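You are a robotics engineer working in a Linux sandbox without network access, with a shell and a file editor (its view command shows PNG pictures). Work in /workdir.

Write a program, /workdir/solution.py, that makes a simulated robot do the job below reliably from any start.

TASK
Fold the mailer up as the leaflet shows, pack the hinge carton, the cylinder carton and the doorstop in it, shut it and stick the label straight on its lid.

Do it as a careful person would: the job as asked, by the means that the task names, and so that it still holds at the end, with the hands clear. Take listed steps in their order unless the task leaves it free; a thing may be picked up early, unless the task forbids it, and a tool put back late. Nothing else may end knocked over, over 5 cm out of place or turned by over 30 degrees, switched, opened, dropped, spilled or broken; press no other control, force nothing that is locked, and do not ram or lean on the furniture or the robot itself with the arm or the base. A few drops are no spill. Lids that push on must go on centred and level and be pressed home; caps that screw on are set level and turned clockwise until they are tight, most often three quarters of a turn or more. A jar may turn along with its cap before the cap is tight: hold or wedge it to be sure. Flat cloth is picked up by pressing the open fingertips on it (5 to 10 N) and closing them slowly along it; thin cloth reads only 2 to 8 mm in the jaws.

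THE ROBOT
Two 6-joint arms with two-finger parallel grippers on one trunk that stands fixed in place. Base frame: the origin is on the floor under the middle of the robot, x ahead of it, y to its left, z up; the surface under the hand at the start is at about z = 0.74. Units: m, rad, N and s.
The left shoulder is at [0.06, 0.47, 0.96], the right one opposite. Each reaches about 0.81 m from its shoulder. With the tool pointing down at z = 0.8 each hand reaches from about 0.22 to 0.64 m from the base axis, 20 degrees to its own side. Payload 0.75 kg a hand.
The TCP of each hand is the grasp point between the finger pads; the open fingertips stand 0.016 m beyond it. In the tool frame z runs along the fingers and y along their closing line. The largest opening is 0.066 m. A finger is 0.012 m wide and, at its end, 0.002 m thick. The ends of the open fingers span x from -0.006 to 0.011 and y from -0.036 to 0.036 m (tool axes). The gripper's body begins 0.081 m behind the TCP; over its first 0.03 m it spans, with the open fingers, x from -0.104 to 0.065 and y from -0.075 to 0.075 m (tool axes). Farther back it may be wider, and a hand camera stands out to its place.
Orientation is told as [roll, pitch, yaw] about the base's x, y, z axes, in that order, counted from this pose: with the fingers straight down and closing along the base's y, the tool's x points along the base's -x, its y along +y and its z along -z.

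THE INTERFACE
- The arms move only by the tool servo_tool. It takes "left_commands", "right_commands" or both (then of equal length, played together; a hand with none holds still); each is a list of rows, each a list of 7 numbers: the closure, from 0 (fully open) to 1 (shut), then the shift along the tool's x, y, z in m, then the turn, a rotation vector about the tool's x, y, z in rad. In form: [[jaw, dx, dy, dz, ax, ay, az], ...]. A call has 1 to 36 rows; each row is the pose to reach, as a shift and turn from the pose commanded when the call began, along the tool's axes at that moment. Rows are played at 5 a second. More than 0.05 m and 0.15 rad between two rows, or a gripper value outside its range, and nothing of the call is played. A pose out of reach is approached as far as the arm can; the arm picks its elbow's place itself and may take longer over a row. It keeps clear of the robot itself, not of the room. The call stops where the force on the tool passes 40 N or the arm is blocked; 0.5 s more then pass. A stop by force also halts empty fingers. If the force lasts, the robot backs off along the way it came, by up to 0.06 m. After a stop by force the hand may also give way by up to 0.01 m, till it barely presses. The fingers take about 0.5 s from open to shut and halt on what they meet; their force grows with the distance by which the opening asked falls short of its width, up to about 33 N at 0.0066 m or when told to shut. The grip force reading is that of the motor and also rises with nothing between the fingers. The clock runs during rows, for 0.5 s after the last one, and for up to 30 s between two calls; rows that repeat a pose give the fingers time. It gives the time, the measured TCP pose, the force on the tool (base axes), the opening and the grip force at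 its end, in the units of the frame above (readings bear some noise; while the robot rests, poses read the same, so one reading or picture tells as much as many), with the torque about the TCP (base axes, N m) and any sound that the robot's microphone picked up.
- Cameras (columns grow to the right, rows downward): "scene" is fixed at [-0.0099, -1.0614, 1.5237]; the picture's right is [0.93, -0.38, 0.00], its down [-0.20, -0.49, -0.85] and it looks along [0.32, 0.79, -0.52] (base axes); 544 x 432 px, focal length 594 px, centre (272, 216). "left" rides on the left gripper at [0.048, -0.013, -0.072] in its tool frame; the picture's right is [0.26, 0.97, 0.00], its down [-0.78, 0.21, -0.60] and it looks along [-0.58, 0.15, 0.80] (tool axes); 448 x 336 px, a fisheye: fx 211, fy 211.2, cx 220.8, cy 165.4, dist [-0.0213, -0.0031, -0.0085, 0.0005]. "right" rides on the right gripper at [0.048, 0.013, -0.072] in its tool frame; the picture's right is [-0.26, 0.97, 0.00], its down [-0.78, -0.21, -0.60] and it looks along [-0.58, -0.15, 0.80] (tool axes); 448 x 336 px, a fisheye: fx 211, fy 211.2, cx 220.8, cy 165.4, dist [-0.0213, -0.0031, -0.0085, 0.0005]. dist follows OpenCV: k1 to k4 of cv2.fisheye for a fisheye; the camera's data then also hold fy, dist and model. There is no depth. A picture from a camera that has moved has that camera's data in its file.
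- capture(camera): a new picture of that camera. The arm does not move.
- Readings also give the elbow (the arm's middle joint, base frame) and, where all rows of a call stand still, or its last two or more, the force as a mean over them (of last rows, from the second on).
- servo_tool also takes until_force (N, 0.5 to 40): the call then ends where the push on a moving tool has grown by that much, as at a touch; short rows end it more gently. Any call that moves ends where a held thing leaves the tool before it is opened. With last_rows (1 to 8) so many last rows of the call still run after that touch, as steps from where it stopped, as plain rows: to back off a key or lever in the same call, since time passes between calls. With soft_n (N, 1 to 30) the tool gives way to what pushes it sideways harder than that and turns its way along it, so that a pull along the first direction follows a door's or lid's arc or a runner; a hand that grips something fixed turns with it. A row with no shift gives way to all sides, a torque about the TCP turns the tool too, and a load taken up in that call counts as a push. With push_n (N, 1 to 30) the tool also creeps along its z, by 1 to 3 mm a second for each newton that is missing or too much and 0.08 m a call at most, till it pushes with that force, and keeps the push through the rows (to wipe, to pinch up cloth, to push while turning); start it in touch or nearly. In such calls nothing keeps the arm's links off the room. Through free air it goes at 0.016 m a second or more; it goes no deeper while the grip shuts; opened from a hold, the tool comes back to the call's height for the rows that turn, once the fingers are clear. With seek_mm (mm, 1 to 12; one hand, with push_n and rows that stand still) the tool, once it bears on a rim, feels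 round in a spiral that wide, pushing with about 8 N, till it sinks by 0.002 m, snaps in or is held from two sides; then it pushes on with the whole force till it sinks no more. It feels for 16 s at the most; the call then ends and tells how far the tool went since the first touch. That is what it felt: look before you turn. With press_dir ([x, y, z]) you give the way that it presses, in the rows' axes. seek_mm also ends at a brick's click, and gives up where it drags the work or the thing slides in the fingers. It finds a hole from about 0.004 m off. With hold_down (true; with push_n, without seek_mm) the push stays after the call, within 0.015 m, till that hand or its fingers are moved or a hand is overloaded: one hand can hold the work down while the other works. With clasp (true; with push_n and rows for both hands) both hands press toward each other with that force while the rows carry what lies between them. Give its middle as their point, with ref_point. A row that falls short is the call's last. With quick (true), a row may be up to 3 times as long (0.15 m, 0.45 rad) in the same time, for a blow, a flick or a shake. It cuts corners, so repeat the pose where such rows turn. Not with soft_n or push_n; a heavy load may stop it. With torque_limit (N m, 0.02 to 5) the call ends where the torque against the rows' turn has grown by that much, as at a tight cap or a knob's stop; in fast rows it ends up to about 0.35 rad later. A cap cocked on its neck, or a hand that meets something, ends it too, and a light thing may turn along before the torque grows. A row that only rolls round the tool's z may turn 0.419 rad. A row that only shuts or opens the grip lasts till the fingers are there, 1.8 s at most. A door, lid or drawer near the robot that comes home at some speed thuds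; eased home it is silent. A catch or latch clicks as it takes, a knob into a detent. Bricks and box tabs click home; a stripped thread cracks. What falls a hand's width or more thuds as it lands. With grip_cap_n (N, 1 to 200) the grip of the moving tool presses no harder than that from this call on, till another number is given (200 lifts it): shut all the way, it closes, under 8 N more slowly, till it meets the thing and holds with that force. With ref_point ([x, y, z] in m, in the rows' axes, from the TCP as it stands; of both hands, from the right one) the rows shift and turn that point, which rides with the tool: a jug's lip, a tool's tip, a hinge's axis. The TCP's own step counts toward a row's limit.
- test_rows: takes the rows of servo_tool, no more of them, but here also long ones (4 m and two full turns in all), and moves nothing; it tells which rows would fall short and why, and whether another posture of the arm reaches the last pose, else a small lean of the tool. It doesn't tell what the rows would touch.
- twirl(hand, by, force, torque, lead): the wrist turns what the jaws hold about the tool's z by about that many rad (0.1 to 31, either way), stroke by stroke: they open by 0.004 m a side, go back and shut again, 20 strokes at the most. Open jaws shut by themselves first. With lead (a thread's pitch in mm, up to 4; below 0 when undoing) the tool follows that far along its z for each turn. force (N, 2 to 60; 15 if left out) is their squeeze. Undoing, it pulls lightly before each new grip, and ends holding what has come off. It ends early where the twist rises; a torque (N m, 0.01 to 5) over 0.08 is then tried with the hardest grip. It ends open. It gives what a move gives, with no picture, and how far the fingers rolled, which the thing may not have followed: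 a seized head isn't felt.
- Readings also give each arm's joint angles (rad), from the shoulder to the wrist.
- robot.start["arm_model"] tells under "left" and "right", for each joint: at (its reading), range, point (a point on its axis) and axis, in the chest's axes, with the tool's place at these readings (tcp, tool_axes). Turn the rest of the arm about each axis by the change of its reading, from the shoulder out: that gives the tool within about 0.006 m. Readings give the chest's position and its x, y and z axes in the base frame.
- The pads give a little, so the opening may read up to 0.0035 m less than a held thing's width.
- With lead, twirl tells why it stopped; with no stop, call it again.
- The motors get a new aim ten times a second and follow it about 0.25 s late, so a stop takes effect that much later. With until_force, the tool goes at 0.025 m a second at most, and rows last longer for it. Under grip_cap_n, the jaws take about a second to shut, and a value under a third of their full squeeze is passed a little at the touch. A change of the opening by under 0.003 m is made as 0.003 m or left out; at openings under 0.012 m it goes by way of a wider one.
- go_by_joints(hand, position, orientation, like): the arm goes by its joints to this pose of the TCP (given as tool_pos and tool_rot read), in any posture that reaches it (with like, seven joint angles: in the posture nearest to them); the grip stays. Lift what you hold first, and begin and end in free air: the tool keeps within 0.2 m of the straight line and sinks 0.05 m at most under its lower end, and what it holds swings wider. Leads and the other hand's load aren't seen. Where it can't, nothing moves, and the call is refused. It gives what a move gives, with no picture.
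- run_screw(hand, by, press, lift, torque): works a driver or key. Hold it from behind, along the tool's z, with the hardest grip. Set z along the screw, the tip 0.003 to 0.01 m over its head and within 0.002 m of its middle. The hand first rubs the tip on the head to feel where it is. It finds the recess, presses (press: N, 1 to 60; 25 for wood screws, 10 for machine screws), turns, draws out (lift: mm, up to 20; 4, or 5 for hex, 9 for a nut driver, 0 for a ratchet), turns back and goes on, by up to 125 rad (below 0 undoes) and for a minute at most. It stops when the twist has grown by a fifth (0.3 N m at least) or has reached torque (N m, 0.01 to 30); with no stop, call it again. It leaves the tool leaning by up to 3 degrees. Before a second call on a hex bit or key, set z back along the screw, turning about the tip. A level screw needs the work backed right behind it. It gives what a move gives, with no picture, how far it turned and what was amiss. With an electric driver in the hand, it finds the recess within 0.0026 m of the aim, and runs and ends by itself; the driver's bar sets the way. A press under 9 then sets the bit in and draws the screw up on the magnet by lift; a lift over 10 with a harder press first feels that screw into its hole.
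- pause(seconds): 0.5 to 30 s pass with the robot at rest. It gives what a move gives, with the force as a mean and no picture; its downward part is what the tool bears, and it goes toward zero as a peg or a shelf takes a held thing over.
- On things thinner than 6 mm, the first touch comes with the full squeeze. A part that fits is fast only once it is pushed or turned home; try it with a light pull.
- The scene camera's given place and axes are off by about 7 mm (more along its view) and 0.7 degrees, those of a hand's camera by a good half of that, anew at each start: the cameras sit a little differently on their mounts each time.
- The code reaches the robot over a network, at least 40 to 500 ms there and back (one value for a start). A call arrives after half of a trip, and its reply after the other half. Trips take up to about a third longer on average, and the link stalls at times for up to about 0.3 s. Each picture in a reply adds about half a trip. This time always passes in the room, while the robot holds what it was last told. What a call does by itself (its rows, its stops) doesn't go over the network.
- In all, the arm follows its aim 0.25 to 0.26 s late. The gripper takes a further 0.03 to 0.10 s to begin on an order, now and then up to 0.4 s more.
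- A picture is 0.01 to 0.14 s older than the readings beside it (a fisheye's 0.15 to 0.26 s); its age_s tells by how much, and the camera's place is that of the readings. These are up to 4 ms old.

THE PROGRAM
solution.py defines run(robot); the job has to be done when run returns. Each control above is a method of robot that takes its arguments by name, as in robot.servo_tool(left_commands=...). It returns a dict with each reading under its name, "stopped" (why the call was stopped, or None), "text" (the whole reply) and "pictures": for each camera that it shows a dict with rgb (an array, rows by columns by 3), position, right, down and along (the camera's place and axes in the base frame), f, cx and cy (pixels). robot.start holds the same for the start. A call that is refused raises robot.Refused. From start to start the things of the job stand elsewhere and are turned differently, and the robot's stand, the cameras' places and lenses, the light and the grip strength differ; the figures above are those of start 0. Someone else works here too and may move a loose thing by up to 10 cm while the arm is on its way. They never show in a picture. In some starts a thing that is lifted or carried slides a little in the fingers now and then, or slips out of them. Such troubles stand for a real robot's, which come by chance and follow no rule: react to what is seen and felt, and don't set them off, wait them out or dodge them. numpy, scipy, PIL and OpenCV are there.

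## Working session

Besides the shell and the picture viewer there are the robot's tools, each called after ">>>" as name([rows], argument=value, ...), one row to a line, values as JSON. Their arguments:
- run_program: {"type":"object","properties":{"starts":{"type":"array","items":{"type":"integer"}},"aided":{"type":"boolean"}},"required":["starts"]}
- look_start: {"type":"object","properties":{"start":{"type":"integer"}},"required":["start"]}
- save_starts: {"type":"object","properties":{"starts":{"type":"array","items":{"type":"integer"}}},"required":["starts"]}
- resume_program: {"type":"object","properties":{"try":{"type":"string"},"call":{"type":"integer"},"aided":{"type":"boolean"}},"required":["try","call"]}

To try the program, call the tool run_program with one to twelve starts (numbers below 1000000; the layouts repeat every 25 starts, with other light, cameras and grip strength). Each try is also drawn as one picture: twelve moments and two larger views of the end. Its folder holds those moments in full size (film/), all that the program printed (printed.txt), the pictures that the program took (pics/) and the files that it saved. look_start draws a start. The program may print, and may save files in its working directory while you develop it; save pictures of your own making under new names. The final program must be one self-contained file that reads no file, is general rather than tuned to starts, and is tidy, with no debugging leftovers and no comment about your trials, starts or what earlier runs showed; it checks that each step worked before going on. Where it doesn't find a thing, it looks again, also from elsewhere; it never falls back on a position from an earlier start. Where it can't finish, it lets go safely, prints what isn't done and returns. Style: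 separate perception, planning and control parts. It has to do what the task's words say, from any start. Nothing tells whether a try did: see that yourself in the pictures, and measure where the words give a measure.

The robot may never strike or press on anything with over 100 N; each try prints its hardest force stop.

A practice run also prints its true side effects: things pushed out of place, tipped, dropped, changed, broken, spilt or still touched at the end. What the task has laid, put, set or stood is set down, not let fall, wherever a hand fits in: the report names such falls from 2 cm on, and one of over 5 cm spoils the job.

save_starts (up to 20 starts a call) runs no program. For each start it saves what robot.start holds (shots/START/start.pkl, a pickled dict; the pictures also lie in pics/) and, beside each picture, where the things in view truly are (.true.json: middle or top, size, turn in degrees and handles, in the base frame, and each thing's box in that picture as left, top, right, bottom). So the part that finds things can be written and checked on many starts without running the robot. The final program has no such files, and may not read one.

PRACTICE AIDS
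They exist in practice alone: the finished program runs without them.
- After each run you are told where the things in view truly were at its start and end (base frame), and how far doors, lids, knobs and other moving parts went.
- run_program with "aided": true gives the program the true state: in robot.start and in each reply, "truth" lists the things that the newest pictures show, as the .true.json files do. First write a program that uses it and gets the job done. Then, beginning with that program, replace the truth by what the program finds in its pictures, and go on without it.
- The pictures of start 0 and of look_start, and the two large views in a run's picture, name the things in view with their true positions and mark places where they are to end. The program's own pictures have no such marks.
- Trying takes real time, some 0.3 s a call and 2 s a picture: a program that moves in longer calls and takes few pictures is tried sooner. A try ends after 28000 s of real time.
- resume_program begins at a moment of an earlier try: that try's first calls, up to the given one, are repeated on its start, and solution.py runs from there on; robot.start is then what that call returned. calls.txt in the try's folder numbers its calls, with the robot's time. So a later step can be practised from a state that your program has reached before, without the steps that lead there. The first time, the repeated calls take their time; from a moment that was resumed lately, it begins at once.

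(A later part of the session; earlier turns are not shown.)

```bash
cd /workdir; cat dev/job.py; ls runs/069_start13 | head -50
```

```text
"""dev: run the job with logging against the truth, checkpoints and recorded views"""
import sys,traceback; sys.path.insert(0,'/workdir/dev')
import harness; from harness import *
LOG=[None]
def log(*a,**k):
    if LOG[0] is None: LOG[0]=open('log.txt','w')
    print(*a,**k,file=LOG[0],flush=True)
sol.print=harness.print=log
Sites.__getstate__=lambda s:{k:v for k,v in s.__dict__.items() if k!='steps'}
Sites.__setstate__=lambda s,d:s.__dict__.update(d,steps=STEPS)
AB=lambda n:n.replace('left ','L').replace('right ','R').replace(' ear','E').replace('front','f').replace('back','b').replace('outer','o').replace('inner','i').replace('wing','w')
def tangles(f):
    A={k:v['now'] for k,v in f.items() if 'now' in v}
    return A
def caller(skip=('move','stroke','goto','travel','observe','view_from','rise','check')):
    return '<'.join([f'{f.name}:{f.lineno}' for f in traceback.extract_stack() if 'e_job' in f.filename and f.name not in skip+('achieve','work')][::-1][:2])
look0=Rig.look; VIEWS=[]
def look(s,name):
    s.robot.fresh={}; v=look0(s,name); v.truth=dict(s.robot.fresh); v.no=s.robot.n; return v
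Rig.look=look
def report(job,views,ok):
    m=job.mailer; T={}
    for v in views: T.update(v.truth or {})
    out=f'  [{job.rig.robot.n}] {caller()} {"".join(v.name[0] for v in views)} {"" if ok else "LOST "}{" ".join("%.2f"%x for x in SH[-len(views):])} {np.round(m.place*[1e3,1e3,57.3])}'
    if 'mailer' in T:
        t=T['mailer']; out+=f" d{np.round(np.r_[m.place[:2]*1e3-np.array(t['centre'][:2])*1e3,wrap(m.place[2]-(t['yaw']+90)*DEG)/DEG])}"+(f" TILT{t['tilt']}" if t['tilt']>1 else '')
    A=tangles(T)
    for k in HINGES:
        e,t=m.degrees(k),A.get(k)
        if abs(e)>2 or (t is not None and abs(t)>2): out+=f' {AB(k)}={e:.0f}'+('' if t is None else '' if abs(t-e)<2.5 else f'/{t:.0f}'+('!' if abs(t-e)>7 else ''))+('?' if t is None else '')
    log(out)
SH=[]; obs0=Estimator.observe
def eobs(s,*a): SH.append(obs0(s,*a)); return SH[-1]
Estimator.observe=eobs
wobs=Worker.observe
def observe(s,views,*a,**k):
    prior=(s.estimator.x.copy(),s.estimator.P.copy()); ok=wobs(s,views,*a,**k); report(s,views,ok)
    pickle.dump((views,prior,s.estimator,caller(),ok),open(f'obs_{s.rig.robot.n:04d}.pkl','wb')); return ok
Worker.observe=observe
fit0=Thing.fit
def fit(s,views,place,*a,**k):
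    r=fit0(s,views,place,*a,**k); T={}
    for v in views: T.update(getattr(v,'truth',None) or {})
    t=T.get(s.name); d=''
    if t and s.place is not None: d=f" d{np.round(np.r_[s.place[:2]*1e3-np.array(t['centre'][:2])*1e3,wrap(s.place[2]-(t['yaw']+90*(s.name=='label'))*DEG,np.pi)/DEG*(not s.round)])} z{t['centre'][2]} t{t['tilt']}"
    log(f'  fit {s.name} {r:.2f} {None if s.place is None else np.round(s.place*[1e3,1e3,57.3])}{d}')
    if len(views)<3: pickle.dump((views,s,place),open(f'fit_{views[-1].no:04d}.pkl','wb'))
    return r
Thing.fit=fit
send0=Rig._send
def send(s,steps,options,resume=True):
    r=send0(s,steps,options,resume); h=list(steps[0])[0]; a=s.arms[h]
    if a.touching or r or len(steps)==3:
        B=s.estimator.mailer.base; log(f'    {s.robot.n} {caller()} {"".join(k[0] for k in steps[0])} at{np.round(B.inverse()(s.tip(h).p)*1e3)} off{np.round(B.R.T@(s.tip(h).p-s.aim(h).p)*1e3)} o{a.opening*1e3:.1f} Fz{a.force[2]:.0f}')
    return r
Rig._send=send
felt0=Rig.felt
def felt(s,h,z):
    b=s.tip(h).p[2]; felt0(s,h,z); log(f'    felt {h} {(s.tip(h).p[2]-b)*1e3:.1f}')
Rig.felt=felt
class Done(BaseException): pass
def go(robot,resume=None,until=None,tries=None,patch=None):
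    """resume: (run number, step index) ; until: last step index"""
    t0=time.time()
    if resume:
        job,n=pickle.load(open(glob.glob(f'/workdir/runs/{resume[0]}*/ck_{resume[1]}.pkl')[0],'rb')); job.rig.robot=Logged(robot,n)
    else: job=Job(Logged(robot))
    if tries: job.TRIES=tries
    if patch: patch(job)
    names=list(job.steps()); ach=Job.achieve; S=[]
    def achieve(s,name,step):
        k=names.index(name)
        if until is not None and k>until: raise Done
        r=s.rig.robot; s.rig.robot=None; pickle.dump((s,r.n),open(f'ck_{k}.pkl','wb')); s.rig.robot=r
        log(f'== {k} {name} call {r.n} t={r.time:.0f} real {time.time()-t0:.0f}'); count=[0]
        def counted(a):
            count[0]+=1
            if a: log(f'-- again {name}')
            return step(a)
        ok=ach(s,name,counted)
        if count[0]>1 or not ok: S.append(f'{k}x{count[0]}')
        return ok
    Job.achieve=achieve
    try: left=job.work(); res=f'FAILED at {left[0]}' if left else 'complete'
    except Done: res='until'
    except Exception: log(traceback.format_exc()); res='CRASH '+traceback.format_exc()[-300:]
    r=job.rig.robot; job.rig.robot=None; pickle.dump((job,r.n),open('ck_end.pkl','wb'))
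    log(f'== end {res} call {r.n} t={r.time:.0f} real {time.time()-t0:.0f}'); print(res,*S)
calls.txt
ck_0.pkl
ck_1.pkl
ck_2.pkl
ck_3.pkl
ck_4.pkl
ck_5.pkl
ck_6.pkl
ck_end.pkl
film
film.png
fit_0024.pkl
fit_0041.pkl
log.txt
obs_0057.pkl
obs_0063.pkl
obs_0067.pkl
obs_0073.pkl
obs_0077.pkl
obs_0083.pkl
obs_0087.pkl
obs_0093.pkl
obs_0097.pkl
obs_0103.pkl
obs_0107.pkl
obs_0113.pkl
obs_0117.pkl
obs_0123.pkl
obs_0127.pkl
obs_0133.pkl
obs_0137.pkl
obs_0143.pkl
obs_0148.pkl
obs_0153.pkl
obs_0160.pkl
obs_0176.pkl
obs_0181.pkl
obs_0186.pkl
obs_0193.pkl
obs_0210.pkl
obs_0215.pkl
obs_0220.pkl
obs_0229.pkl
obs_0235.pkl
obs_0241.pkl
obs_0246.pkl
obs_0252.pkl
obs_0262.pkl
obs_0267.pkl
obs_0272.pkl
```

```bash
cd /workdir; sed -n 312,335p src/e_job.py; cat src/b_perception.py
```

```text
    def drag(self, site):
        """Both hands bear on the card and slide it over the table."""
        for share in (1, 0.6, 0.3):
            places = between(self.mailer.place, self.mailer.place + (site - self.mailer.place) * share)
            pads = {hand: choose_pad(self.estimator, hand, self.mailer, places, self.fixed) for hand in HANDS}
            if None not in pads.values():
                break
        else:
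            raise Setback("the hands find no place to bear on the card")
        for hand in HANDS:
            self.goto(hand, pads[hand].shifted(EZ * 0.05))
        self.estimator.loosen(0.004, 0.02)
        self.observe([self.rig.look(hand) for hand in HANDS])
        places = between(self.mailer.place, places[-1])
        paths = {hand: [pads[hand].sided(hand).moved(on_table(*place)) for place in places] for hand in HANDS}
        self.check(self.rig.move({hand: [path[0].shifted(EZ * 0.01)] for hand, path in paths.items()}))
        paths = {hand: [self.rig.pressing(hand, hold, 10) for hold in path] for hand, path in paths.items()}
        self.check(self.rig.move({hand: path[:1] for hand, path in paths.items()}, 0.03, touching=True))
        self.check(self.rig.move({hand: path[1:] for hand, path in paths.items()}, 0.05, touching=True, spin=0.25))
        self.check(self.rig.move({hand: [self.rig.tip(hand).shifted(EZ * 0.07)] for hand in HANDS}, 0.1, rest=2))
        self.estimator.expect_place(places[-1], 0.01, 0.05)
        views = [self.rig.look(hand) for hand in HANDS]
        self.estimator.search(views, 0.015, 0.08)
# ======================================================================================
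# Perception
# ======================================================================================

def sample(image, pixels, fill=0.0):
    return map_coordinates(image, [pixels[..., 1], pixels[..., 0]], order=1, cval=fill)


class View:
    """A picture, with the best estimate of where its camera stood."""

    def __init__(self, name, data, joints, grippers):
        self.name, self.joints, self.grippers = name, joints, grippers
        self.lens = Lens(data)
        axes = np.column_stack([data["right"], data["down"], data["along"]])
        self.told = Pose(data["position"], Rotation.from_matrix(axes).as_matrix())
        self.pose = self.told
        self.rgb = np.asarray(data["rgb"], np.float32)
        r, g, b = (gaussian_filter(self.rgb[..., k], 0.6) for k in range(3))
        self.tone = r - 0.65 * g
        self.bright = np.maximum(np.maximum(r, g), b)
        self.redness, self.yellowness = (r - g) / (r + g + 8), (g - b) / (g + b + 8)
        self.card = ((self.redness > -0.04) & (self.redness < 0.25) & (r > 45)
                     & (self.redness + self.yellowness > 0.13))
        self.table = (self.redness < -0.08) & (self.yellowness > -0.1) & (self.yellowness < 0.2)
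        lit = np.clip(np.median(np.r_[self.bright[self.table], 130]) * 1.1, 120, 215)
        self.white = (np.abs(self.redness) < 0.06) & (np.abs(self.yellowness) < 0.09) & (self.bright > lit)
        self.hidden = self.covered = self.bright < 16

    def project(self, points):
        return self.lens.project(self.pose.inverse()(points))

    def rays(self, pixels):
        return self.lens.rays(pixels) @ self.pose.R.T

    def at_height(self, pixels, z):
        rays = self.rays(pixels)
        return self.pose.p + rays * (z - self.pose.p[2]) / np.minimum(rays[..., 2:], -1e-3)

    def hide_grippers(self, tips):
        """Mask what the grippers cover, given the poses of their fingertips."""
        cover = np.zeros(self.tone.shape, np.uint8)
        for hand, tip in tips.items():
            parts = gripper_parts(self.grippers[hand])
            for part in parts[:4] if hand == self.name else parts:
                points = self.pose.inverse()(tip(part))
                if hand != self.name and points[:, 2].min() < 0.01:
                    continue
                shares = np.linspace(0, 1, 5)[:, None, None, None]
                points = (points[:, None] * shares + points[None] * (1 - shares)).reshape(-1, 3)
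                pixels = self.lens.project(points[points[:, 2] > -0.01]).clip(-2000, 2000)
                if len(pixels) > 2:
                    cv2.fillConvexPoly(cover, cv2.convexHull(pixels.astype(np.int32)), 1)
        cover = cv2.dilate(cover, np.ones((9, 9))) > 0
        grey = (np.abs(self.redness) < 0.07) & (np.abs(self.redness + self.yellowness) < 0.12)
        body = (grey & (self.bright < 110)) | (self.bright < 16)
        body |= cover & ~self.table & ((self.bright < 85) | ~self.card)
        body = cv2.morphologyEx(body.astype(np.uint8), cv2.MORPH_OPEN, np.ones((4, 4)))
        self.hidden = cv2.dilate(body, np.ones((3, 3))) > 0
        self.covered = self.hidden & (cover | (self.bright < 16))

    def seen(self, pixels):
        return sample(self.hidden.astype(np.float32), pixels, 1.0) < 0.2

    def overlap(self, shapes):
        """How many pixels within some shapes show card, less those that show something else."""
        inside = (fill(self, shapes, 3) > 0) & ~self.hidden[::3, ::3]
        return 9.0 * (np.count_nonzero(inside & self.card[::3, ::3])
                      - np.count_nonzero(inside & (self.table[::3, ::3] | self.white[::3, ::3])))


class Rim:
    """Points spaced along the outlines of all panels and slots of the flat blank."""

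    STEP = 5 * MM

    def __init__(self):
        names, points, outward = [], [], []
        for name, panel in PANELS.items():
            corners = panel.corners
            lines = list(zip(corners, np.roll(corners, -1, 0)))
            if name == "floor":
                for sx in (1, -1):
                    for sy in (1, -1):
                        a, b, c, d = (np.array([sx * x, sy * y, 0]) * MM + EZ * CARD / 2
                                      for x, y in ((20, 93), (45, 93), (45, 98), (20, 98)))
                        lines += [(b, a), (a, d), (c, b)] if sx * sy > 0 else [(a, b), (d, a), (b, c)]
            for a, b in lines:
                count = max(1, int(np.linalg.norm(b - a) / self.STEP))
                for share in (np.arange(count) + 0.5) / count:
                    point = a + (b - a) * share
                    notch = point[0] < -0.124 and abs(point[1]) < 0.014
                    tab = abs(point[1]) > 0.232 and 0.017 < abs(point[0]) < 0.046
                    if not notch and not tab:
                        names.append(name)
                        points.append(point)
                        outward.append(np.cross(unit(b - a), EZ))
        self.row = np.array([list(PANELS).index(name) for name in names])
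        self.points, self.outward = np.array(points), np.array(outward)
        self.moved_by = np.array([[hinge in carried_by(name) for hinge in HINGES] for name in names])
        self.slot = (self.row == 0) & (np.abs(self.points[:, 0]) < 0.05) & (np.abs(self.points[:, 1]) < 0.1)


RIM = Rim()


class Edges:
    """The edges that a mailer of a given shape would show in a view."""

    def __init__(self, mailer, view, only=None):
        eye = view.pose.p
        index = np.arange(len(RIM.row)) if only is None else np.flatnonzero(only)
        row = RIM.row[index]
        Rs = np.array([frame.R for frame in (mailer.frame[name] for name in PANELS)])
        ps = np.array([mailer.frame[name].p for name in PANELS])
        normal = Rs[row, :, 2]
        points = np.einsum("nij,nj->ni", Rs[row], RIM.points[index]) + ps[row]
        outward = np.einsum("nij,nj->ni", Rs[row], RIM.outward[index])
        facing = (unit(eye - points) * normal).sum(1)
        points = points + normal * np.sign(facing)[:, None] * CARD / 2
        pixels = view.project(points)
        along = unit(view.project(points + np.cross(normal, outward) * 1e-4) - pixels)
        across = np.column_stack([-along[:, 1], along[:, 0]])
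        across *= np.sign(((view.project(points + outward * 1e-4) - pixels) * across).sum(1))[:, None]
        keep = view.seen(pixels) & (np.abs(facing) > 0.15)
        index, row, points, pixels, across, normal = (
            v[keep] for v in (index, row, points, pixels, across, normal))
        depth = np.linalg.norm(points - eye, axis=1)
        own = np.arange(len(PANELS))[:, None] == row
        inside = np.where(own, np.inf, mailer.cast(eye, view.rays(pixels - across * 1.0)))
        beyond = np.where(own, np.inf, mailer.cast(eye, view.rays(pixels + across * 3.0)))
        behind, neighbour = beyond.min(0), Rs[beyond.argmin(0), :, 2]
        outline = np.isinf(behind)
        flush = (np.abs((neighbour * normal).sum(1)) > 0.85) & (np.abs(behind - depth) < 0.02)
        keep = (inside.min(0) > depth - 0.002) & (outline | (~flush & (behind > depth - 0.006)))
        keep &= ~(RIM.slot[index] & ~outline)
        self.index, self.points, self.pixels, self.across, self.outline = (
            v[keep] for v in (index, points, pixels, across, outline))

    def strength(self, view, offsets):
        """How much each place across each edge looks like that edge, from 0 to 1."""
        places = self.pixels[:, None] + offsets[None, :, None] * self.across[:, None]
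        step = self.across[:, None]
        near, far = sample(view.tone, places - step * 0.7), sample(view.tone, places + step * 0.7)
        contrast = (near - far) / (sample(view.tone, places - step * 2).clip(0) + 25)
        inner = np.abs(near - far) / ((near + far).clip(0) / 2 + 25)
        card, table = view.card.astype(np.float32), view.table.astype(np.float32)
        from_card = sample(card, places - step * 2)
        to_card = np.minimum(sample(card, places + step * 2.5), sample(card, places + step * 5))
        to_table = np.maximum(sample(table, places + step * 2.5), sample(table, places + step * 5))
        to_other = np.where(RIM.slot[self.index, None], 1.0, (1 - to_card) * (0.5 + 0.5 * to_table))
        value = np.where(self.outline[:, None], contrast.clip(0) * 3 * to_other, inner * 5 * to_card)
        value *= from_card * view.seen(places + step * 2) * view.seen(places - step * 2)
        return value / (1 + value)

    def search(self, view, reach):
        """The offset of the likeliest true edge from each expected one, and a weight for it."""
        offsets = np.arange(-np.ceil(reach.max()) - 1, np.ceil(reach.max()) + 1.01, 0.5)
        value = self.strength(view, offsets)
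        mid, before, after = value[:, 1:-1], value[:, :-2], value[:, 2:]
        peak = (mid >= before) & (mid > after) & (np.abs(offsets[1:-1]) <= reach[:, None])
        best = (peak * mid * np.exp(-(offsets[1:-1] / reach[:, None]) ** 2)).argmax(1)
        rows = np.arange(len(best))
        a, b, c = before[rows, best], mid[rows, best], after[rows, best]
        offset = offsets[1:-1][best] + 0.25 * (a - c) / np.minimum(a - 2 * b + c, -1e-6)
        weight = peak[rows, best] * ((b - 0.2) / 0.25).clip(0, 1) * np.where(self.outline, 1.0, 0.5)
        return offset, weight

    def slopes(self, mailer, view):
        """How the edges move in the picture with the mailer's place, its creases and the camera."""
        moves = [view.project(self.points + axis * 1e-5) - self.pixels for axis in np.eye(3)]
        pull = np.column_stack([(move * self.across).sum(1) for move in moves]) / 1e-5
        columns = [pull[:, :2], np.cross(self.points - mailer.base.p, pull)[:, 2:]]
        for k, name in enumerate(HINGES):
            pivot, axis = mailer.hinge(name)
            columns.append((np.cross(self.points - pivot, pull) @ axis * RIM.moved_by[self.index, k])[:, None])
        return np.hstack(columns + [-pull, -np.cross(self.points - view.pose.p, pull)])


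def top_view(view, image, corner, size, cell, z):
    """An image of a view as seen from above: rows run along x, columns along y."""
    x, y = np.meshgrid(*(corner[k] + np.arange(size[k]) * cell for k in (0, 1)), indexing="ij")
    points = np.stack([x, y, np.full_like(x, z)], -1)
    pixels = view.project(points)
    ahead = (points - view.pose.p) @ view.pose.R[:, 2] > 0.02
    return sample(image.astype(np.float32), pixels) * ahead


class Plan:
    """What several views show of one level, seen from above."""

    CELL, CORNER, SIZE = 4 * MM, np.array([-0.25, -0.85]), (330, 426)

    def __init__(self, views, evidence, z=TABLE_Z):
        self.votes = sum(top_view(view, evidence(view), self.CORNER, self.SIZE, self.CELL, z) for view in views)

    def at(self, points):
        return sample(self.votes, ((points[..., :2] - self.CORNER) / self.CELL)[..., ::-1])

    def match(self, outlines, band, yaws, allowed):
        """The place (x, y, yaw) where a shape fits best, and the share of it that fits.
        `band` is how far to each side of its edge counts; `allowed(x, y)` limits the search."""
        reach = int(band / self.CELL)
        half = int(np.linalg.norm(np.vstack(outlines)[:, :2], axis=1).max() / self.CELL) + reach + 1
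        brush, votes = np.ones((2 * reach + 1,) * 2), self.votes.clip(-1, 1).astype(np.float32)
        best = (None, -np.inf)
        for yaw in yaws:
            shape = np.zeros((2 * half + 1,) * 2, np.uint8)
            for outline in outlines:
                cells = (outline @ turn(EZ * yaw).T)[:, 1::-1] / self.CELL + half
                cv2.fillConvexPoly(shape, np.round(cells * 8).astype(np.int32), 1, shift=3)
            edge = cv2.dilate(shape, brush) - cv2.erode(shape, brush)
            pattern = ((2.0 * shape - 1) * edge + 0.3 * shape).astype(np.float32)
            score = cv2.matchTemplate(votes, pattern, cv2.TM_CCORR) / np.abs(pattern).sum()
            xs, ys = (self.CORNER[k] + (np.arange(score.shape[k]) + half) * self.CELL for k in (0, 1))
            score = np.where(allowed(xs[:, None], ys[None]), score, -1.0)
            i, j = np.unravel_index(score.argmax(), score.shape)
            if score[i, j] > best[1]:
                best = (np.array([xs[i], ys[j], yaw]), score[i, j])
        return best


def within(point, radius):
    return lambda x, y: np.hypot(x - point[0], y - point[1]) < radius


def match_blank(views, yaws, allowed):
    plan = Plan(views, lambda view: (view.card * 1.0 - view.table) * ~view.hidden)
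    return plan.match([panel.corners for panel in PANELS.values()], 0.028, yaws, allowed)


def climb(score, middle, spread, rounds=8, count=50):
    """The best values near `middle`, by drawing ever closer round the best tries so far."""
    random = np.random.default_rng(0)
    tries, scores = np.array([middle], float), np.array([score(middle)])
    for _ in range(rounds):
        fresh = middle + random.standard_normal((count, len(middle))) * spread
        tries, scores = np.vstack([tries, fresh]), np.r_[scores, [score(values) for values in fresh]]
        order = np.argsort(-scores)[:8]
        tries, scores = tries[order], scores[order]
        middle, spread = tries[:4].mean(0), np.maximum(tries.std(0) * 1.2, spread * 0.45)
    return tries[0]


def rectangle(x, y, z=0):
    return block(x, y, (z,))[[0, 1, 3, 2]]


def fill(view, shapes, step=1):
< truncated lines 274-278 >
...ift=4)
    return mask


class Thing:
    """A loose thing with a white or printed top, known by its size (mm) and its colour."""

    def __init__(self, name, size, colour, level=0.0, taper=None):
        self.name, self.size, self.colour, self.level = name, np.array(size) * MM, colour, level
        self.round, self.place = taper is not None, None
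        x, y, z = np.array(size) / (2, 2, 1)
        if self.round:
            ring = np.array([turn(EZ * a) @ EX for a in np.arange(16) * np.pi / 8]) * x * MM
            self.foot, top = ring, ring * taper
        else:
            self.foot = top = rectangle((-x, x), (-y, y))
        self.points = np.vstack([self.foot, top + EZ * z * MM])

    @property
    def pose(self):
        return on_table(*self.place).shifted(EZ * self.level)

    def evidence(self, view):
        """For each pixel: 1 if it could be this thing's, -1 if not, 0 if a gripper covers it."""
        own = COLOURS[self.colour](view)
        paper = cv2.morphologyEx((own | view.white).astype(np.uint8), cv2.MORPH_CLOSE, np.ones((7, 7))) > 0
        return np.where(own | (paper & ~view.table), 1.0, -1.0 * ~view.covered).astype(np.float32)

    def find(self, views, allowed):
        """Search the views; return the share of the thing that fits at the best place."""
        z = TABLE_Z + self.level + self.size[2]
        colour = Plan(views, lambda view: COLOURS[self.colour](view) - 0.5 * view.table, z)
        colour.votes = gaussian_filter(colour.votes.clip(0, 1), 5)

        def likely(x, y):
            return allowed(x, y) & (colour.at(np.stack(np.broadcast_arrays(x, y), -1)) > 0.03)

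        yaws = [0.0] if self.round else np.arange(-90, 90, 10) * DEG
        place, share = Plan(views, self.evidence, z).match([self.foot], 0.012, yaws, likely)
        return self.fit(views, place) if share > 0 else 0.0

    def fit(self, views, place, least=0.45):
        """Match the outline to the views, from a rough place; keep the result if enough of it fits."""
        rim = self.points + unit(self.points * (1, 1, 0)) * 8 * MM
        centre = on_table(*place)(EZ * self.level)
        views = [view for view in views if sample(1.0 - view.covered, view.project(centre[None]))[0] > 0.5]
        views = sorted(views, key=lambda view: np.linalg.norm(view.pose.p - centre) / (view.pose.p - centre)[2]
                       + 4 * np.linalg.norm(view.pose.p - centre))[:3]
        images = [self.evidence(view) for view in views]

        def share(place):
            pose = on_table(*place).shifted(EZ * self.level)
            total = area = 0.0
            for view, image in zip(views, images):
                inner, outer = fill(view, [pose(self.points)]), fill(view, [pose(rim)])
                for mask, weight in ((inner, 2), (outer, -1)):
                    total += weight * cv2.mean(image, mask)[0] * cv2.countNonZero(mask)
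                area += cv2.countNonZero(outer)
            return total / (area + 1)

        place = climb(share, place, np.array([5 * MM, 5 * MM, 0 if self.round else 7 * DEG]), 7, 30)
        fits = share(place)
        if fits > least:
            self.place = place
        return fits


COLOURS = {"blue": lambda view: (view.yellowness < -0.1) & (view.redness < -0.04) & (view.bright > 50) & ~view.covered,
           "yellow": lambda view: (view.yellowness - 1.5 * np.abs(view.redness) > 0.24) & (view.bright > 90),
           "red": lambda view: (view.redness > 0.27) & (view.yellowness < 0.25) & (view.bright > 60),
           "white": lambda view: view.white}

LEAFLET_FOOT = rectangle((0, 24), (-212, 212))


def find_leaflet(views):
    """Where the leaflet's lower edge meets the table (x, y, yaw), and the share of it that fits."""
    plan = Plan(views, lambda view: view.white * 1.0 - 2 * view.table)
    plan.votes = np.where(plan.votes < -1, -1.0, plan.votes.clip(0, 1))
    return plan.match([LEAFLET_FOOT], 0.02, np.arange(-24, 25, 1.5) * DEG,
                      lambda x, y: (x > 0.5) & (x < 0.9) & (np.abs(y) < 0.4))


class TableTop:
    """The part of the table that some views show."""

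    def __init__(self, views):
        green = Plan(views, lambda view: (view.table * 1.0 - 0.5) * ~view.hidden).votes > 0.4
        _, pieces = cv2.connectedComponents(cv2.morphologyEx(green.astype(np.uint8), cv2.MORPH_OPEN, np.ones((7, 7))))
        sizes = np.r_[0, np.bincount(pieces.ravel())[1:]]
        self.sides = ConvexHull(np.argwhere(sizes[pieces] > sizes.max() / 5) * Plan.CELL + Plan.CORNER).equations

    def depth(self, points):
        """How far points lie from the table's edge."""
        return -(points[:, :2] @ self.sides[:, :2].T + self.sides[:, 2]).max(1)


class Estimator:
    """A Kalman filter over the mailer's shape and the errors of the arms' and cameras' readings."""

    SHAPE = 3 + len(HINGES)
    ARM_SPREAD = np.r_[np.array([1, 0.8, 0.8, 2.5, 2.5, 2.5]) * DEG,       # joint offsets
                       np.array([2, 2, 5]) * MM,                            # the arm's foot
                       np.array([1, 1, 3]) * MM,                            # the gripper on the wrist
                       np.full(3, 3 * MM), np.full(3, 0.35 * DEG)]          # the camera on the gripper
    SCENE_SPREAD = np.r_[np.full(3, 8 * MM), np.full(3, 0.7 * DEG)]
    JITTER = np.r_[np.full(3, 0.8 * MM), np.full(3, 0.2 * DEG)]
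    # Silhouettes of the open fingers as (x, z) in mm from the TCP: the camera's side, the far side.
    FINGERS = ([(28, -34), (10, 15.7), (0, 15.9), (-1.9, -39.7)],
               [(21.7, -22.4), (9.6, 16), (0.2, 16), (-9, -22)])

    def __init__(self, kinematics):
        self.kinematics = kinematics
        n, m = self.SHAPE, len(self.ARM_SPREAD)
        self.part = {"left": slice(n, n + m), "right": slice(n + m, n + 2 * m),
                     "scene": slice(n + 2 * m, n + 2 * m + 6)}
        spread = np.r_[0.03, 0.03, 0.1, np.full(len(HINGES), 1e-3),
                       self.ARM_SPREAD, self.ARM_SPREAD, self.SCENE_SPREAD]
        self.x, self.P = np.zeros(len(spread)), np.diag(spread ** 2)

    @staticmethod
    def shape(x):
        return Mailer(x[:3], zip(HINGES, x[3:]))

    @property
    def mailer(self):
        return self.shape(self.x)

    def _index(self, name):
        return 3 + HINGES.index(name)

    def doubt(self, name):
        """The standard deviation of a crease's angle, in degrees."""
        k = self._index(name)
        return np.sqrt(self.P[k, k]) / DEG

    def _reset(self, k, value, spread):
        self.P[k, :] = self.P[:, k] = 0
        self.x[k], self.P[k, k] = value, spread ** 2

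    def expect(self, angles, spread):
        """Take creases to be at about these angles, give or take `spread` (degrees)."""
        for name, angle in angles.items():
            self._reset(self._index(name), angle * DEG, spread * DEG)

    def expect_place(self, place, shift, spin):
        for k, spread in enumerate((shift, shift, spin)):
            self._reset(k, place[k], spread)

    def loosen(self, shift=0.0, spin=0.0, creases=None):
        """Allow for the mailer having slid, and for creases having moved (by degrees)."""
        self.P[[0, 1, 2], [0, 1, 2]] += np.array([shift, shift, spin]) ** 2
        for name, spread in (creases or {}).items():
            self.P[self._index(name), self._index(name)] += (spread * DEG) ** 2

    def fix_calibration(self):
        self.P[self.SHAPE:, :] = self.P[:, self.SHAPE:] = 0

    def raise_arm(self, hand, by):
        """Correct the height of a hand's fingertips, leaving its camera where it was."""
        e = self.x[self.part[hand]]
        e[11] -= by
        e[14] += by

    def tool(self, hand, q):
        """Where the TCP truly is at these joint readings."""
        e = self.x[self.part[hand]]
        return self.kinematics[hand].forward(q + e[:6]).shifted(e[6:9]) @ Pose(e[9:12])

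    def tip(self, hand, q):
        return self.tool(hand, q) @ Pose(TIP)

    def joints_for(self, hand, tip, near=None):
        """The joint readings at which the fingertips truly take a pose, or None."""
        e = self.x[self.part[hand]]
        goal = tip.shifted(-e[6:9]) @ Pose(-TIP - e[9:12])
        q = self.kinematics[hand].inverse(goal, None if near is None else near + e[:6])
        return None if q is None else q - e[:6]

    def postures(self, hand, p, R):
        """As joints_for, for arrays of fingertip poses, whether in reach or not."""
        e = self.x[self.part[hand]]
        return self.kinematics[hand].postures(p - e[6:9] - R @ (TIP + e[9:12]), R) - e[:6]

    def _mount(self, view):
        """A hand camera's pose on its gripper."""
        e = self.x[self.part[view.name]]
        told = self.kinematics[view.name].forward(view.joints[view.name]).inverse() @ view.told
        return Pose(told.p + e[12:15], turn(e[15:18]) @ told.R)

    def place(self, view):
        """Set a view's camera pose; return how that pose depends on the state."""
        part = self.part[view.name]
        e, slopes = self.x[part], np.zeros((6, len(self.x)))
        if view.name == "scene":
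            view.pose = Pose(view.told.p + e[:3], turn(e[3:]) @ view.told.R)
            slopes[:, part] = np.eye(6)
        else:
            q = view.joints[view.name]
            tool = self.tool(view.name, q)
            view.pose = tool @ self._mount(view)
            joints = self.kinematics[view.name].jacobian(q + e[:6], view.pose.p - e[6:9])
            both = np.kron(np.eye(2), tool.R)
            slopes[:, part] = np.hstack([joints, np.eye(6)[:, :3], both[:, :3], both])
        view.hide_grippers({hand: self.tip(hand, view.joints[hand]) for hand in HANDS})
        return slopes

    def fit_fingers(self, views):
        """Find how a hand camera sits on its mount, from its pictures of the open fingers."""
        view = views[0]
        image = gaussian_filter(np.max([v.rgb.max(2) for v in views], 0).clip(0, 130), 0.6)
        shifts = np.mgrid[-22:22.1:0.5, -22:22.1:0.5].reshape(2, -1).T
        for outline, side in zip(self.FINGERS, (-SIDE[view.name], SIDE[view.name])):
            mount = self._mount(view)
            corners = np.array([(x, side * 32.7, z) for x, z in outline]) * MM
            pixels = view.lens.project(mount.inverse()(corners))
            points, normals = [], []
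            for a, b in zip(pixels[:-1], pixels[1:]):
                length, along = np.linalg.norm(b - a), unit(b - a)
                normal = np.array([-along[1], along[0]])
                normal *= np.sign(normal @ (a + b - pixels[0] - pixels[-1]))
                for point in a + np.arange(1.5, length - 1, 1.5)[:, None] * along:
                    if np.linalg.norm(point - pixels[1]) < 35:
                        points.append(point)
                        normals.append(normal)
            places, normals = shifts[:, None] + np.array(points), np.array(normals) * 0.7
            shift = shifts[(sample(image, places + normals) - sample(image, places - normals)).mean(1).argmax()]
            end = corners[1:3].mean(0)
            H, first = np.zeros((2, len(self.x))), self.part[view.name].start + 12
            for k, d in enumerate(np.eye(6) * 1e-5):
                moved = Pose(mount.p + d[:3], turn(d[3:]) @ mount.R)
                H[:, first + k] = (view.lens.project(moved.inverse()(end))
                                   - view.lens.project(mount.inverse()(end))) / 1e-5
            gain = self.P @ H.T @ np.linalg.inv(H @ self.P @ H.T + np.eye(2) * 0.6 ** 2)
            self.x, self.P = self.x + gain @ shift, self.P - gain @ H @ self.P

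    def observe(self, view, start=None):
        """Fit the mailer to a view. Return the share of its expected outline that was found.
        `start` is a first guess of the camera's error, as a shift and a turn."""
        n = self.SHAPE
        A = np.vstack([np.eye(len(self.x))[:n], self.place(view)])
        S = A @ self.P @ A.T + np.diag(np.r_[np.full(n, 1e-10), self.JITTER ** 2])
        prior, camera = np.linalg.inv(S), view.pose
        z, fitted = np.zeros(n + 6), S
        if start is not None:
            z[n:] = start
        for loose in (1.0, 0.6, 0.35, 0.2, 0.1, 0.0, 0.0):
            mailer = self.shape(self.x[:n] + z[:n])
            view.pose = Pose(camera.p + z[n:n + 3], turn(z[n + 3:]) @ camera.R)
            edges = Edges(mailer, view)
            if len(edges.index) < 12:
                view.pose = camera
                return 0.0
            J = edges.slopes(mailer, view)
            spread = np.sqrt(((J @ (S * loose ** 2 + fitted * (loose < 1))) * J).sum(1))
            reach = (2.5 * spread + 2.5).clip(0, 8 + 24 * loose)
            offset, weight = edges.search(view, reach)
            scale, step = np.maximum(reach / 4, 0.8), np.zeros(n + 6)
            for _ in range(6):
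                miss = offset - J @ step
                w = weight / (1 + (miss / scale / 1.5) ** 2) ** 2 / (2.5 * scale) ** 2
                fitted = np.linalg.inv(J.T @ (J * w[:, None]) + prior)
                step = fitted @ (J.T @ (w * offset) - prior @ z)
            z = z + step
        self.edges, self.found = edges, (weight > 0.2) & (np.abs(miss) < 1.6)
        share = self.found[edges.outline].sum() / (edges.outline.sum() + 5)
        if share > 0.4:
            gain = self.P @ A.T @ prior
            self.x, self.P = self.x + gain @ z, self.P - gain @ (S - fitted) @ gain.T
        else:
            view.pose = camera
        return share

    def search(self, views, shift, spin):
        """Find the mailer afresh by its silhouette, when it may have moved too far for `observe`."""
        shape = Mailer((0, 0, 0), self.mailer.angle)
        outlines = [outline - EZ * TABLE_Z for outline in shape.outlines()]

        def overlap(place):
            base = on_table(*place)
            return sum(view.overlap([base(outline) for outline in outlines]) for view in views)

        self.expect_place(climb(overlap, self.x[:3], np.array([shift, shift, spin]), 8, 36), 6 * MM, 2 * DEG)

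    def scan(self, views, name, angles):
        """Try a crease at several angles (degrees), and keep the one that the views bear out best."""
        def likeness(angle):
            mailer, total = self.mailer.folded({name: angle}), 0.0
            for view in views:
                edges = Edges(mailer, view, RIM.moved_by[:, HINGES.index(name)])
                total += (edges.strength(view, np.arange(-2.5, 2.6, 0.5)).max(1) - 0.3).sum()
                total += view.overlap(mailer.outlines()) / 60
            return total

        self.expect({name: max(angles, key=likeness)}, 4)

    def observe_flat(self, view):
        """As observe, for the flat blank and a camera whose pose may still be far off."""
        self.place(view)
        x, y, yaw = self.x[:3]
        seen, _ = match_blank([view], yaw + np.arange(-10, 11, 2.5) * DEG, within((x, y), 0.06))
        fix = on_table(x, y, yaw) @ on_table(*seen).inverse()
        return self.observe(view, np.r_[fix(view.pose.p) - view.pose.p, rotvec(fix.R)])
```

```bash
cd /workdir; cat src/a_geometry.py
```

```text
"""Fold a roll-end mailer, pack three things in it, shut it and stick a label on its lid.

Parts: geometry (arms, cameras, the card), perception, control, planning, and the job itself.
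Lengths are in metres and angles in radians, unless a name or a comment says mm or degrees.
"""
import contextlib
import functools
import heapq
import re

import cv2
import numpy as np
from scipy.ndimage import distance_transform_edt, gaussian_filter, map_coordinates
from scipy.spatial import ConvexHull, cKDTree
from scipy.spatial.transform import Rotation

# ======================================================================================
# Geometry
# ======================================================================================

HANDS = ("left", "right")
SIDE = {"left": 1, "right": -1}
OTHER = {"left": "right", "right": "left"}
EX, EY, EZ = np.eye(3)
MM, DEG = 0.001, np.pi / 180
TABLE_Z = 0.74
TOOL_DOWN = np.diag([-1.0, 1.0, -1.0])
TIP = np.array([5.0, 0.0, 16.0]) * MM       # the point between the fingertips, from the TCP
MAX_OPENING = 0.066


class Setback(Exception):
    """A step that could not be done."""


def unit(v):
    v = np.asarray(v, float)
    return v / (np.linalg.norm(v, axis=-1, keepdims=True) + 1e-12)


def wrap(angle, period=2 * np.pi):
    return (angle + period / 2) % period - period / 2


def skew(v):
    return np.array([[0, -v[2], v[1]], [v[2], 0, -v[0]], [-v[1], v[0], 0]])


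def turn(rotvec):
    angle = np.sqrt(rotvec[0] ** 2 + rotvec[1] ** 2 + rotvec[2] ** 2)
    if angle < 1e-9:
        return np.eye(3)
    k = skew(rotvec) / angle
    return np.eye(3) + np.sin(angle) * k + (1 - np.cos(angle)) * k @ k


def rotvec(matrix):
    return Rotation.from_matrix(matrix).as_rotvec()


class Pose:
    """A rigid transform; `a @ b` chains two, `a(points)` maps points."""

    def __init__(self, p=(0, 0, 0), R=None):
        self.p = np.array(p, float)
        self.R = np.eye(3) if R is None else np.array(R, float)

    def __matmul__(self, other):
        return Pose(self.p + self.R @ other.p, self.R @ other.R)

    def __call__(self, points):
        return np.asarray(points, float) @ self.R.T + self.p

    def inverse(self):
        return Pose(-self.R.T @ self.p, self.R.T)

    def shifted(self, by):
        return Pose(self.p + by, self.R)

    def toward(self, other, share):
        spin = turn(rotvec(self.R.T @ other.R) * share)
        return Pose(self.p + (other.p - self.p) * share, self.R @ spin)

    def gap(self, other):
        """Distance and angle to another pose."""
        return np.linalg.norm(other.p - self.p), np.linalg.norm(rotvec(self.R.T @ other.R))


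class Hold(Pose):
    """A pose of the point between a gripper's fingertips, and the opening between them."""

    def __init__(self, pose, opening):
        super().__init__(pose.p, pose.R)
        self.opening = opening

    def moved(self, transform):
        return Hold(transform @ self, self.opening)

    def shifted(self, by):
        return Hold(super().shifted(by), self.opening)

    def backed(self, by):
        return self.shifted(-self.R[:, 2] * by)

    def opened(self, opening):
        return Hold(self, opening)

    def toward(self, other, share):
        return Hold(super().toward(other, share), self.opening + (other.opening - self.opening) * share)

    def sided(self, hand):
        """A hold given for the left hand, for either hand."""
        flip = np.array([1, SIDE[hand], 1])
        return Hold(Pose(self.p * flip, self.R * np.outer(flip, flip)), self.opening)


def about(point, spin):
    """The transform that turns by a rotation vector about a point."""
    R = turn(spin)
    return Pose(point - R @ point, R)


def on_table(x, y, yaw):
    return Pose((x, y, TABLE_Z), turn(EZ * yaw))


def tool_axes(pointing, looking):
    """Tool axes with the fingers along `pointing` and the camera facing nearest to `looking`."""
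    z = unit(pointing)
    x = -unit(looking - z * (z @ looking))
    return np.column_stack([x, np.cross(z, x), z])


def leaning(heading, tilt, looking):
    """Tool axes with the fingers tilted from straight down toward `heading` (all in degrees)."""
    ahead = turn(EZ * heading * DEG) @ EX
    return turn(np.cross(ahead, EZ) * tilt * DEG) @ turn(EZ * looking * DEG) @ TOOL_DOWN


class Kinematics:
    """The six joints of one arm, from the robot's own description of it."""

    JOINTS = [0, 1, 3, 4, 5, 6]
    STRAIGHT = 0.27         # the elbow's angle with the arm all but stretched

    def __init__(self, model, chest):
        pick = lambda key: np.array(model[key], float)[self.JOINTS]
        self.home, self.limits = pick("at"), pick("range")
        self.points, self.axes = pick("point") + chest, unit(pick("axis"))
        axes = Rotation.from_matrix(np.array(model["tool_axes"]).T).as_matrix()
        self.tool = Pose(np.array(model["tcp"]) + chest, axes)
        self.upright = self.chain(np.zeros(6))

    def chain(self, q):
        """The TCP's pose, and a point and the axis of each joint."""
        R, t = np.eye(3), np.zeros(3)
        points, axes = np.empty((6, 3)), np.empty((6, 3))
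        for i in range(6):
            points[i], axes[i] = R @ self.points[i] + t, R @ self.axes[i]
            R = R @ turn(self.axes[i] * (q[i] - self.home[i]))
            t = points[i] - R @ self.points[i]
        return Pose(t, R) @ self.tool, points, axes

    def forward(self, q):
        return self.chain(q)[0]

    def jacobian(self, q, point=None):
        pose, points, axes = self.chain(q)
        point = pose.p if point is None else point
        return np.vstack([np.cross(axes, point - points).T, axes.T])

    def postures(self, p, R):
        """Joint angles, with the wrist bent down, for arrays of TCP poses. Out of reach, the elbow is straight."""
        upright, points, axes = self.upright
        upper, fore, sense = points[2] - points[1], np.linalg.norm(points[4] - points[2]), np.sign(axes[0, 2])
        R = R @ upright.R.T
        x, y, z = np.moveaxis(p - R @ (upright.p - points[4]) - points[1], -1, 0)
        length, offset, out = np.linalg.norm(upper), np.arctan2(upper[0], upper[2]), np.hypot(x, y)
        bend = np.arccos(((out ** 2 + z ** 2 - length ** 2 - fore ** 2) / (2 * length * fore)).clip(-1, 1))
        lean = np.arctan2(out, z) - np.arctan2(fore * np.sin(bend), length + fore * np.cos(bend))
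        c, s = np.cos(lean + bend), np.sin(lean + bend)
        forearm = np.stack([c * x / out, c * y / out, -s, -y / out, x / out, 0 * z, s * x / out, s * y / out, c], -1)
        M = forearm.reshape(R.shape) @ R
        return np.stack([sense * np.arctan2(y, x), lean - offset, bend + offset,
                         sense * np.arctan2(M[..., 1, 2], M[..., 0, 2]), np.arccos(M[..., 2, 2].clip(-1, 1)),
                         sense * np.arctan2(M[..., 2, 1], -M[..., 2, 0])], -1)

    def inverse(self, goal, near=None):
        """The joint angles that reach a pose, or None: those next to `near`, else with the wrist bent down."""
        q = self.postures(goal.p, goal.R)
        if near is not None:
            both = [near + wrap(q - near), near + wrap(q * (1, 1, 1, 1, -1, 1) + (0, 0, 0, np.pi, 0, np.pi) - near)]
            q = min(both, key=lambda q: np.abs(q - near).sum())
        return q if q[2] > self.STRAIGHT and (self.limits[:, 0] < q).all() and (q < self.limits[:, 1]).all() else None


class Lens:
    """A pinhole or fisheye camera model; points and rays are in the camera's axes."""

    def __init__(self, data):
        self.focal = np.array([data["f"], data.get("fy", data["f"])], float)
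        self.centre = np.array([data["cx"], data["cy"]], float)
        self.dist = np.array(data["dist"], float) if data.get("model") == "fisheye" else None

    def _stretch(self, angle):
        a2 = angle * angle
        return 1 + a2 * (self.dist[0] + a2 * (self.dist[1] + a2 * (self.dist[2] + a2 * self.dist[3])))

    def project(self, points):
        xy, z = points[..., :2], points[..., 2:]
        if self.dist is None:
            return self.centre + self.focal * xy / np.maximum(z, 1e-3)
        radius = np.linalg.norm(xy, axis=-1, keepdims=True) + 1e-12
        angle = np.arctan2(radius, z)
        return self.centre + self.focal * xy / radius * angle * self._stretch(np.minimum(angle, 1.2))

    def rays(self, pixels):
        xy = (np.asarray(pixels, float) - self.centre) / self.focal
        if self.dist is None:
            return unit(np.concatenate([xy, np.ones_like(xy[..., :1])], -1))
        radius = np.linalg.norm(xy, axis=-1, keepdims=True) + 1e-12
        angle = radius
        for _ in range(8):
            angle = radius / self._stretch(np.minimum(angle, 1.2))
        return np.concatenate([np.sin(angle) * xy / radius, np.cos(angle)], -1)


def block(x, y, z):
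    return np.array([(a, b, c) for a in x for b in y for c in z], float) * MM


def gripper_parts(opening):
    """Convex pieces of the gripper, as corner points in the frame of the fingertips."""
    parts = []
    for side in (1, -1):
        sections = (((-5, 5), 2, 0), ((-24, 14), 20, -46), ((-35, 25), 28, -68))
        finger = np.vstack([block(x, (0, side * thick), (z,)) for x, thick, z in sections])
        parts.append(finger + EY * side * opening / 2)
        parts.append(block((-28, 20), (0, side * 30), (-68, -90)) + EY * side * opening / 2)
    parts.append(block((-40, 30), (-76, 76), (-84, -128)))
    parts.append(block((-35, 25), (-30, 30), (-128, -240)))
    parts.append(block((-110, -40), (-22, 22), (-95, -143)))
    parts.append(block((30, 60), (-25, 25), (-78, -108)))
    return parts


def box_cloud(corners, step=0.02):
    """Points all over a box given by its eight corners, in the order of `block`."""
    spans = corners[[4, 2, 1]] - corners[0]
    shares = np.stack(np.meshgrid(*(np.linspace(0, 1, int(np.linalg.norm(span) / step) + 2) for span in spans)), -1)
    shares = shares.reshape(-1, 3)
    return corners[0] + shares[((shares == 0) | (shares == 1)).any(1)] @ spans


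CARD = 2.8 * MM          # thickness of the card
HINGES = ["front", "back", "lid", "tuck"] + [
    f"{hand} {part}" for hand in HANDS
    for part in ("front ear", "back ear", "outer", "top", "inner", "wing")]


class Panel:
    """One stiff piece of the blank. It is described as it lies flat, in the mailer's frame:
    the origin under the middle of the floor, x toward the lid, y to the left."""

    def __init__(self, name, parent, hinge, outward, outline):
        self.name, self.parent = name, parent
        self.outward = np.array([*outward, 0.0])
        self.pivot = np.array([*hinge, 0.0]) * MM + EZ * CARD / 2
        self.axis = np.cross(self.outward, EZ)
        flat = np.array(outline, np.float32)
        hull = cv2.convexHull(flat, clockwise=False)[:, 0].astype(float) * MM
        along = unit(np.roll(hull, -1, 0) - hull)
        self.normals = np.column_stack([along[:, 1], -along[:, 0]])
        self.offsets = (self.normals * hull).sum(1)
        self.corners = np.column_stack([hull, np.full(len(hull), CARD / 2)])
        grid = np.mgrid[-0.126:0.3:0.014, -0.238:0.24:0.014, CARD / 2:CARD].reshape(3, -1).T
        rim = [np.linspace(a, b, int(np.linalg.norm(b - a) / 0.01) + 1, endpoint=False)
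               for a, b in zip(self.corners, np.roll(self.corners, -1, 0))]
        self.outline = np.vstack([side[::4] for side in rim])
        self.cloud = np.vstack(rim + [grid[self.outside_by(grid) < -0.004]])

    def outside_by(self, flat_points):
        """How far points of the panel's plane lie outside its outline."""
        return (flat_points[..., :2] @ self.normals.T - self.offsets).max(-1)


def make_panels():
    def both(half):
        return half + [(x, -y) for x, y in half]

    panels = [
        Panel("floor", None, (0, 0), (0, 0), both([(-61.5, 103.2), (61.5, 103.2)])),
        Panel("front", "floor", (-61.5, 0), (-1, 0), both([(-61.5, 100), (-124.5, 100)])),
        Panel("back", "floor", (61.5, 0), (1, 0), both([(61.5, 100), (124.7, 100)])),
        Panel("lid", "back", (124.7, 0), (1, 0), both([(124.7, 92), (244.3, 92)])),
        Panel("tuck", "lid", (244.3, 0), (1, 0),
              both([(244.3, 87), (278, 87), (289, 84), (297, 76), (300, 65)]))]
    ear = [(65, 100), (65, 152), (68.5, 155.4), (107.4, 155.4), (120.5, 132.6), (122.8, 100)]
    wing = [(127, 92), (128, 100), (131.5, 108.5), (137.5, 116.5), (145.5, 123.7),
            (162.6, 136.3), (177.5, 145), (218.5, 145), (237, 92)]
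    for hand, s in SIDE.items():
        def add(part, parent, hinge, outline):
            panels.append(Panel(f"{hand} {part}", parent, (0, s * hinge), (0, s),
                                [(x, s * y) for x, y in outline]))

        def band(x0, y0, x1, y1):
            return [(-x0, y0), (x0, y0), (x1, y1), (-x1, y1)]

        add("front ear", "front", 100, [(-x, y) for x, y in ear])
        add("back ear", "back", 100, ear)
        add("outer", "floor", 103.2, band(62.5, 103.2, 62.5, 166.4))
        add("top", f"{hand} outer", 166.4, band(58.3, 166.4, 58.3, 173.3))
        add("inner", f"{hand} top", 173.3, band(58.3, 173.3, 55.3, 232.6))
        add("wing", "lid", 92, wing)
    return {panel.name: panel for panel in panels}


PANELS = make_panels()


class Mailer:
    """The mailer's shape: where its floor lies and how far each crease is folded."""

    def __init__(self, place, angles):
        self.place = np.array(place, float)
        self.angle = dict(angles)
        self.base = on_table(*self.place)
        self.frame = {"floor": self.base}
        for name in HINGES:
            panel = PANELS[name]
            self.frame[name] = self.frame[panel.parent] @ about(panel.pivot, panel.axis * self.angle[name])

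    def folded(self, changes):
        """The same mailer with some creases at other angles (in degrees)."""
        return Mailer(self.place, {**self.angle, **{k: v * DEG for k, v in changes.items()}})

    def degrees(self, name):
        return self.angle[name] / DEG

    def hinge(self, name):
        return self.frame[name](PANELS[name].pivot), self.frame[name].R @ PANELS[name].axis

    def corners(self, name):
        return self.frame[name](PANELS[name].corners)

    def outlines(self):
        return [self.frame[name](panel.outline) for name, panel in PANELS.items()]

    def cloud(self):
        return np.vstack([self.frame[name](panel.cloud) for name, panel in PANELS.items()])

    def cast(self, origin, rays):
        """For each panel (rows) and ray (columns), the distance at which the ray meets it."""
        hits = np.full((len(PANELS), len(rays)), np.inf)
        for row, (name, panel) in enumerate(PANELS.items()):
            frame = self.frame[name]
            start, way = frame.R.T @ (origin - frame.p), rays @ frame.R
            face = CARD if start[2] > CARD / 2 else 0.0
            reach = (face - start[2]) / np.where(np.abs(way[:, 2]) < 1e-9, 1e-9, way[:, 2])
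            inside = (reach > 0) & (panel.outside_by(start + way * reach[:, None]) < 0)
            hits[row, inside] = reach[inside]
        return hits


def carried_by(name):
    """The creases that move a panel."""
    return [] if name == "floor" else [name] + carried_by(PANELS[name].parent)
```

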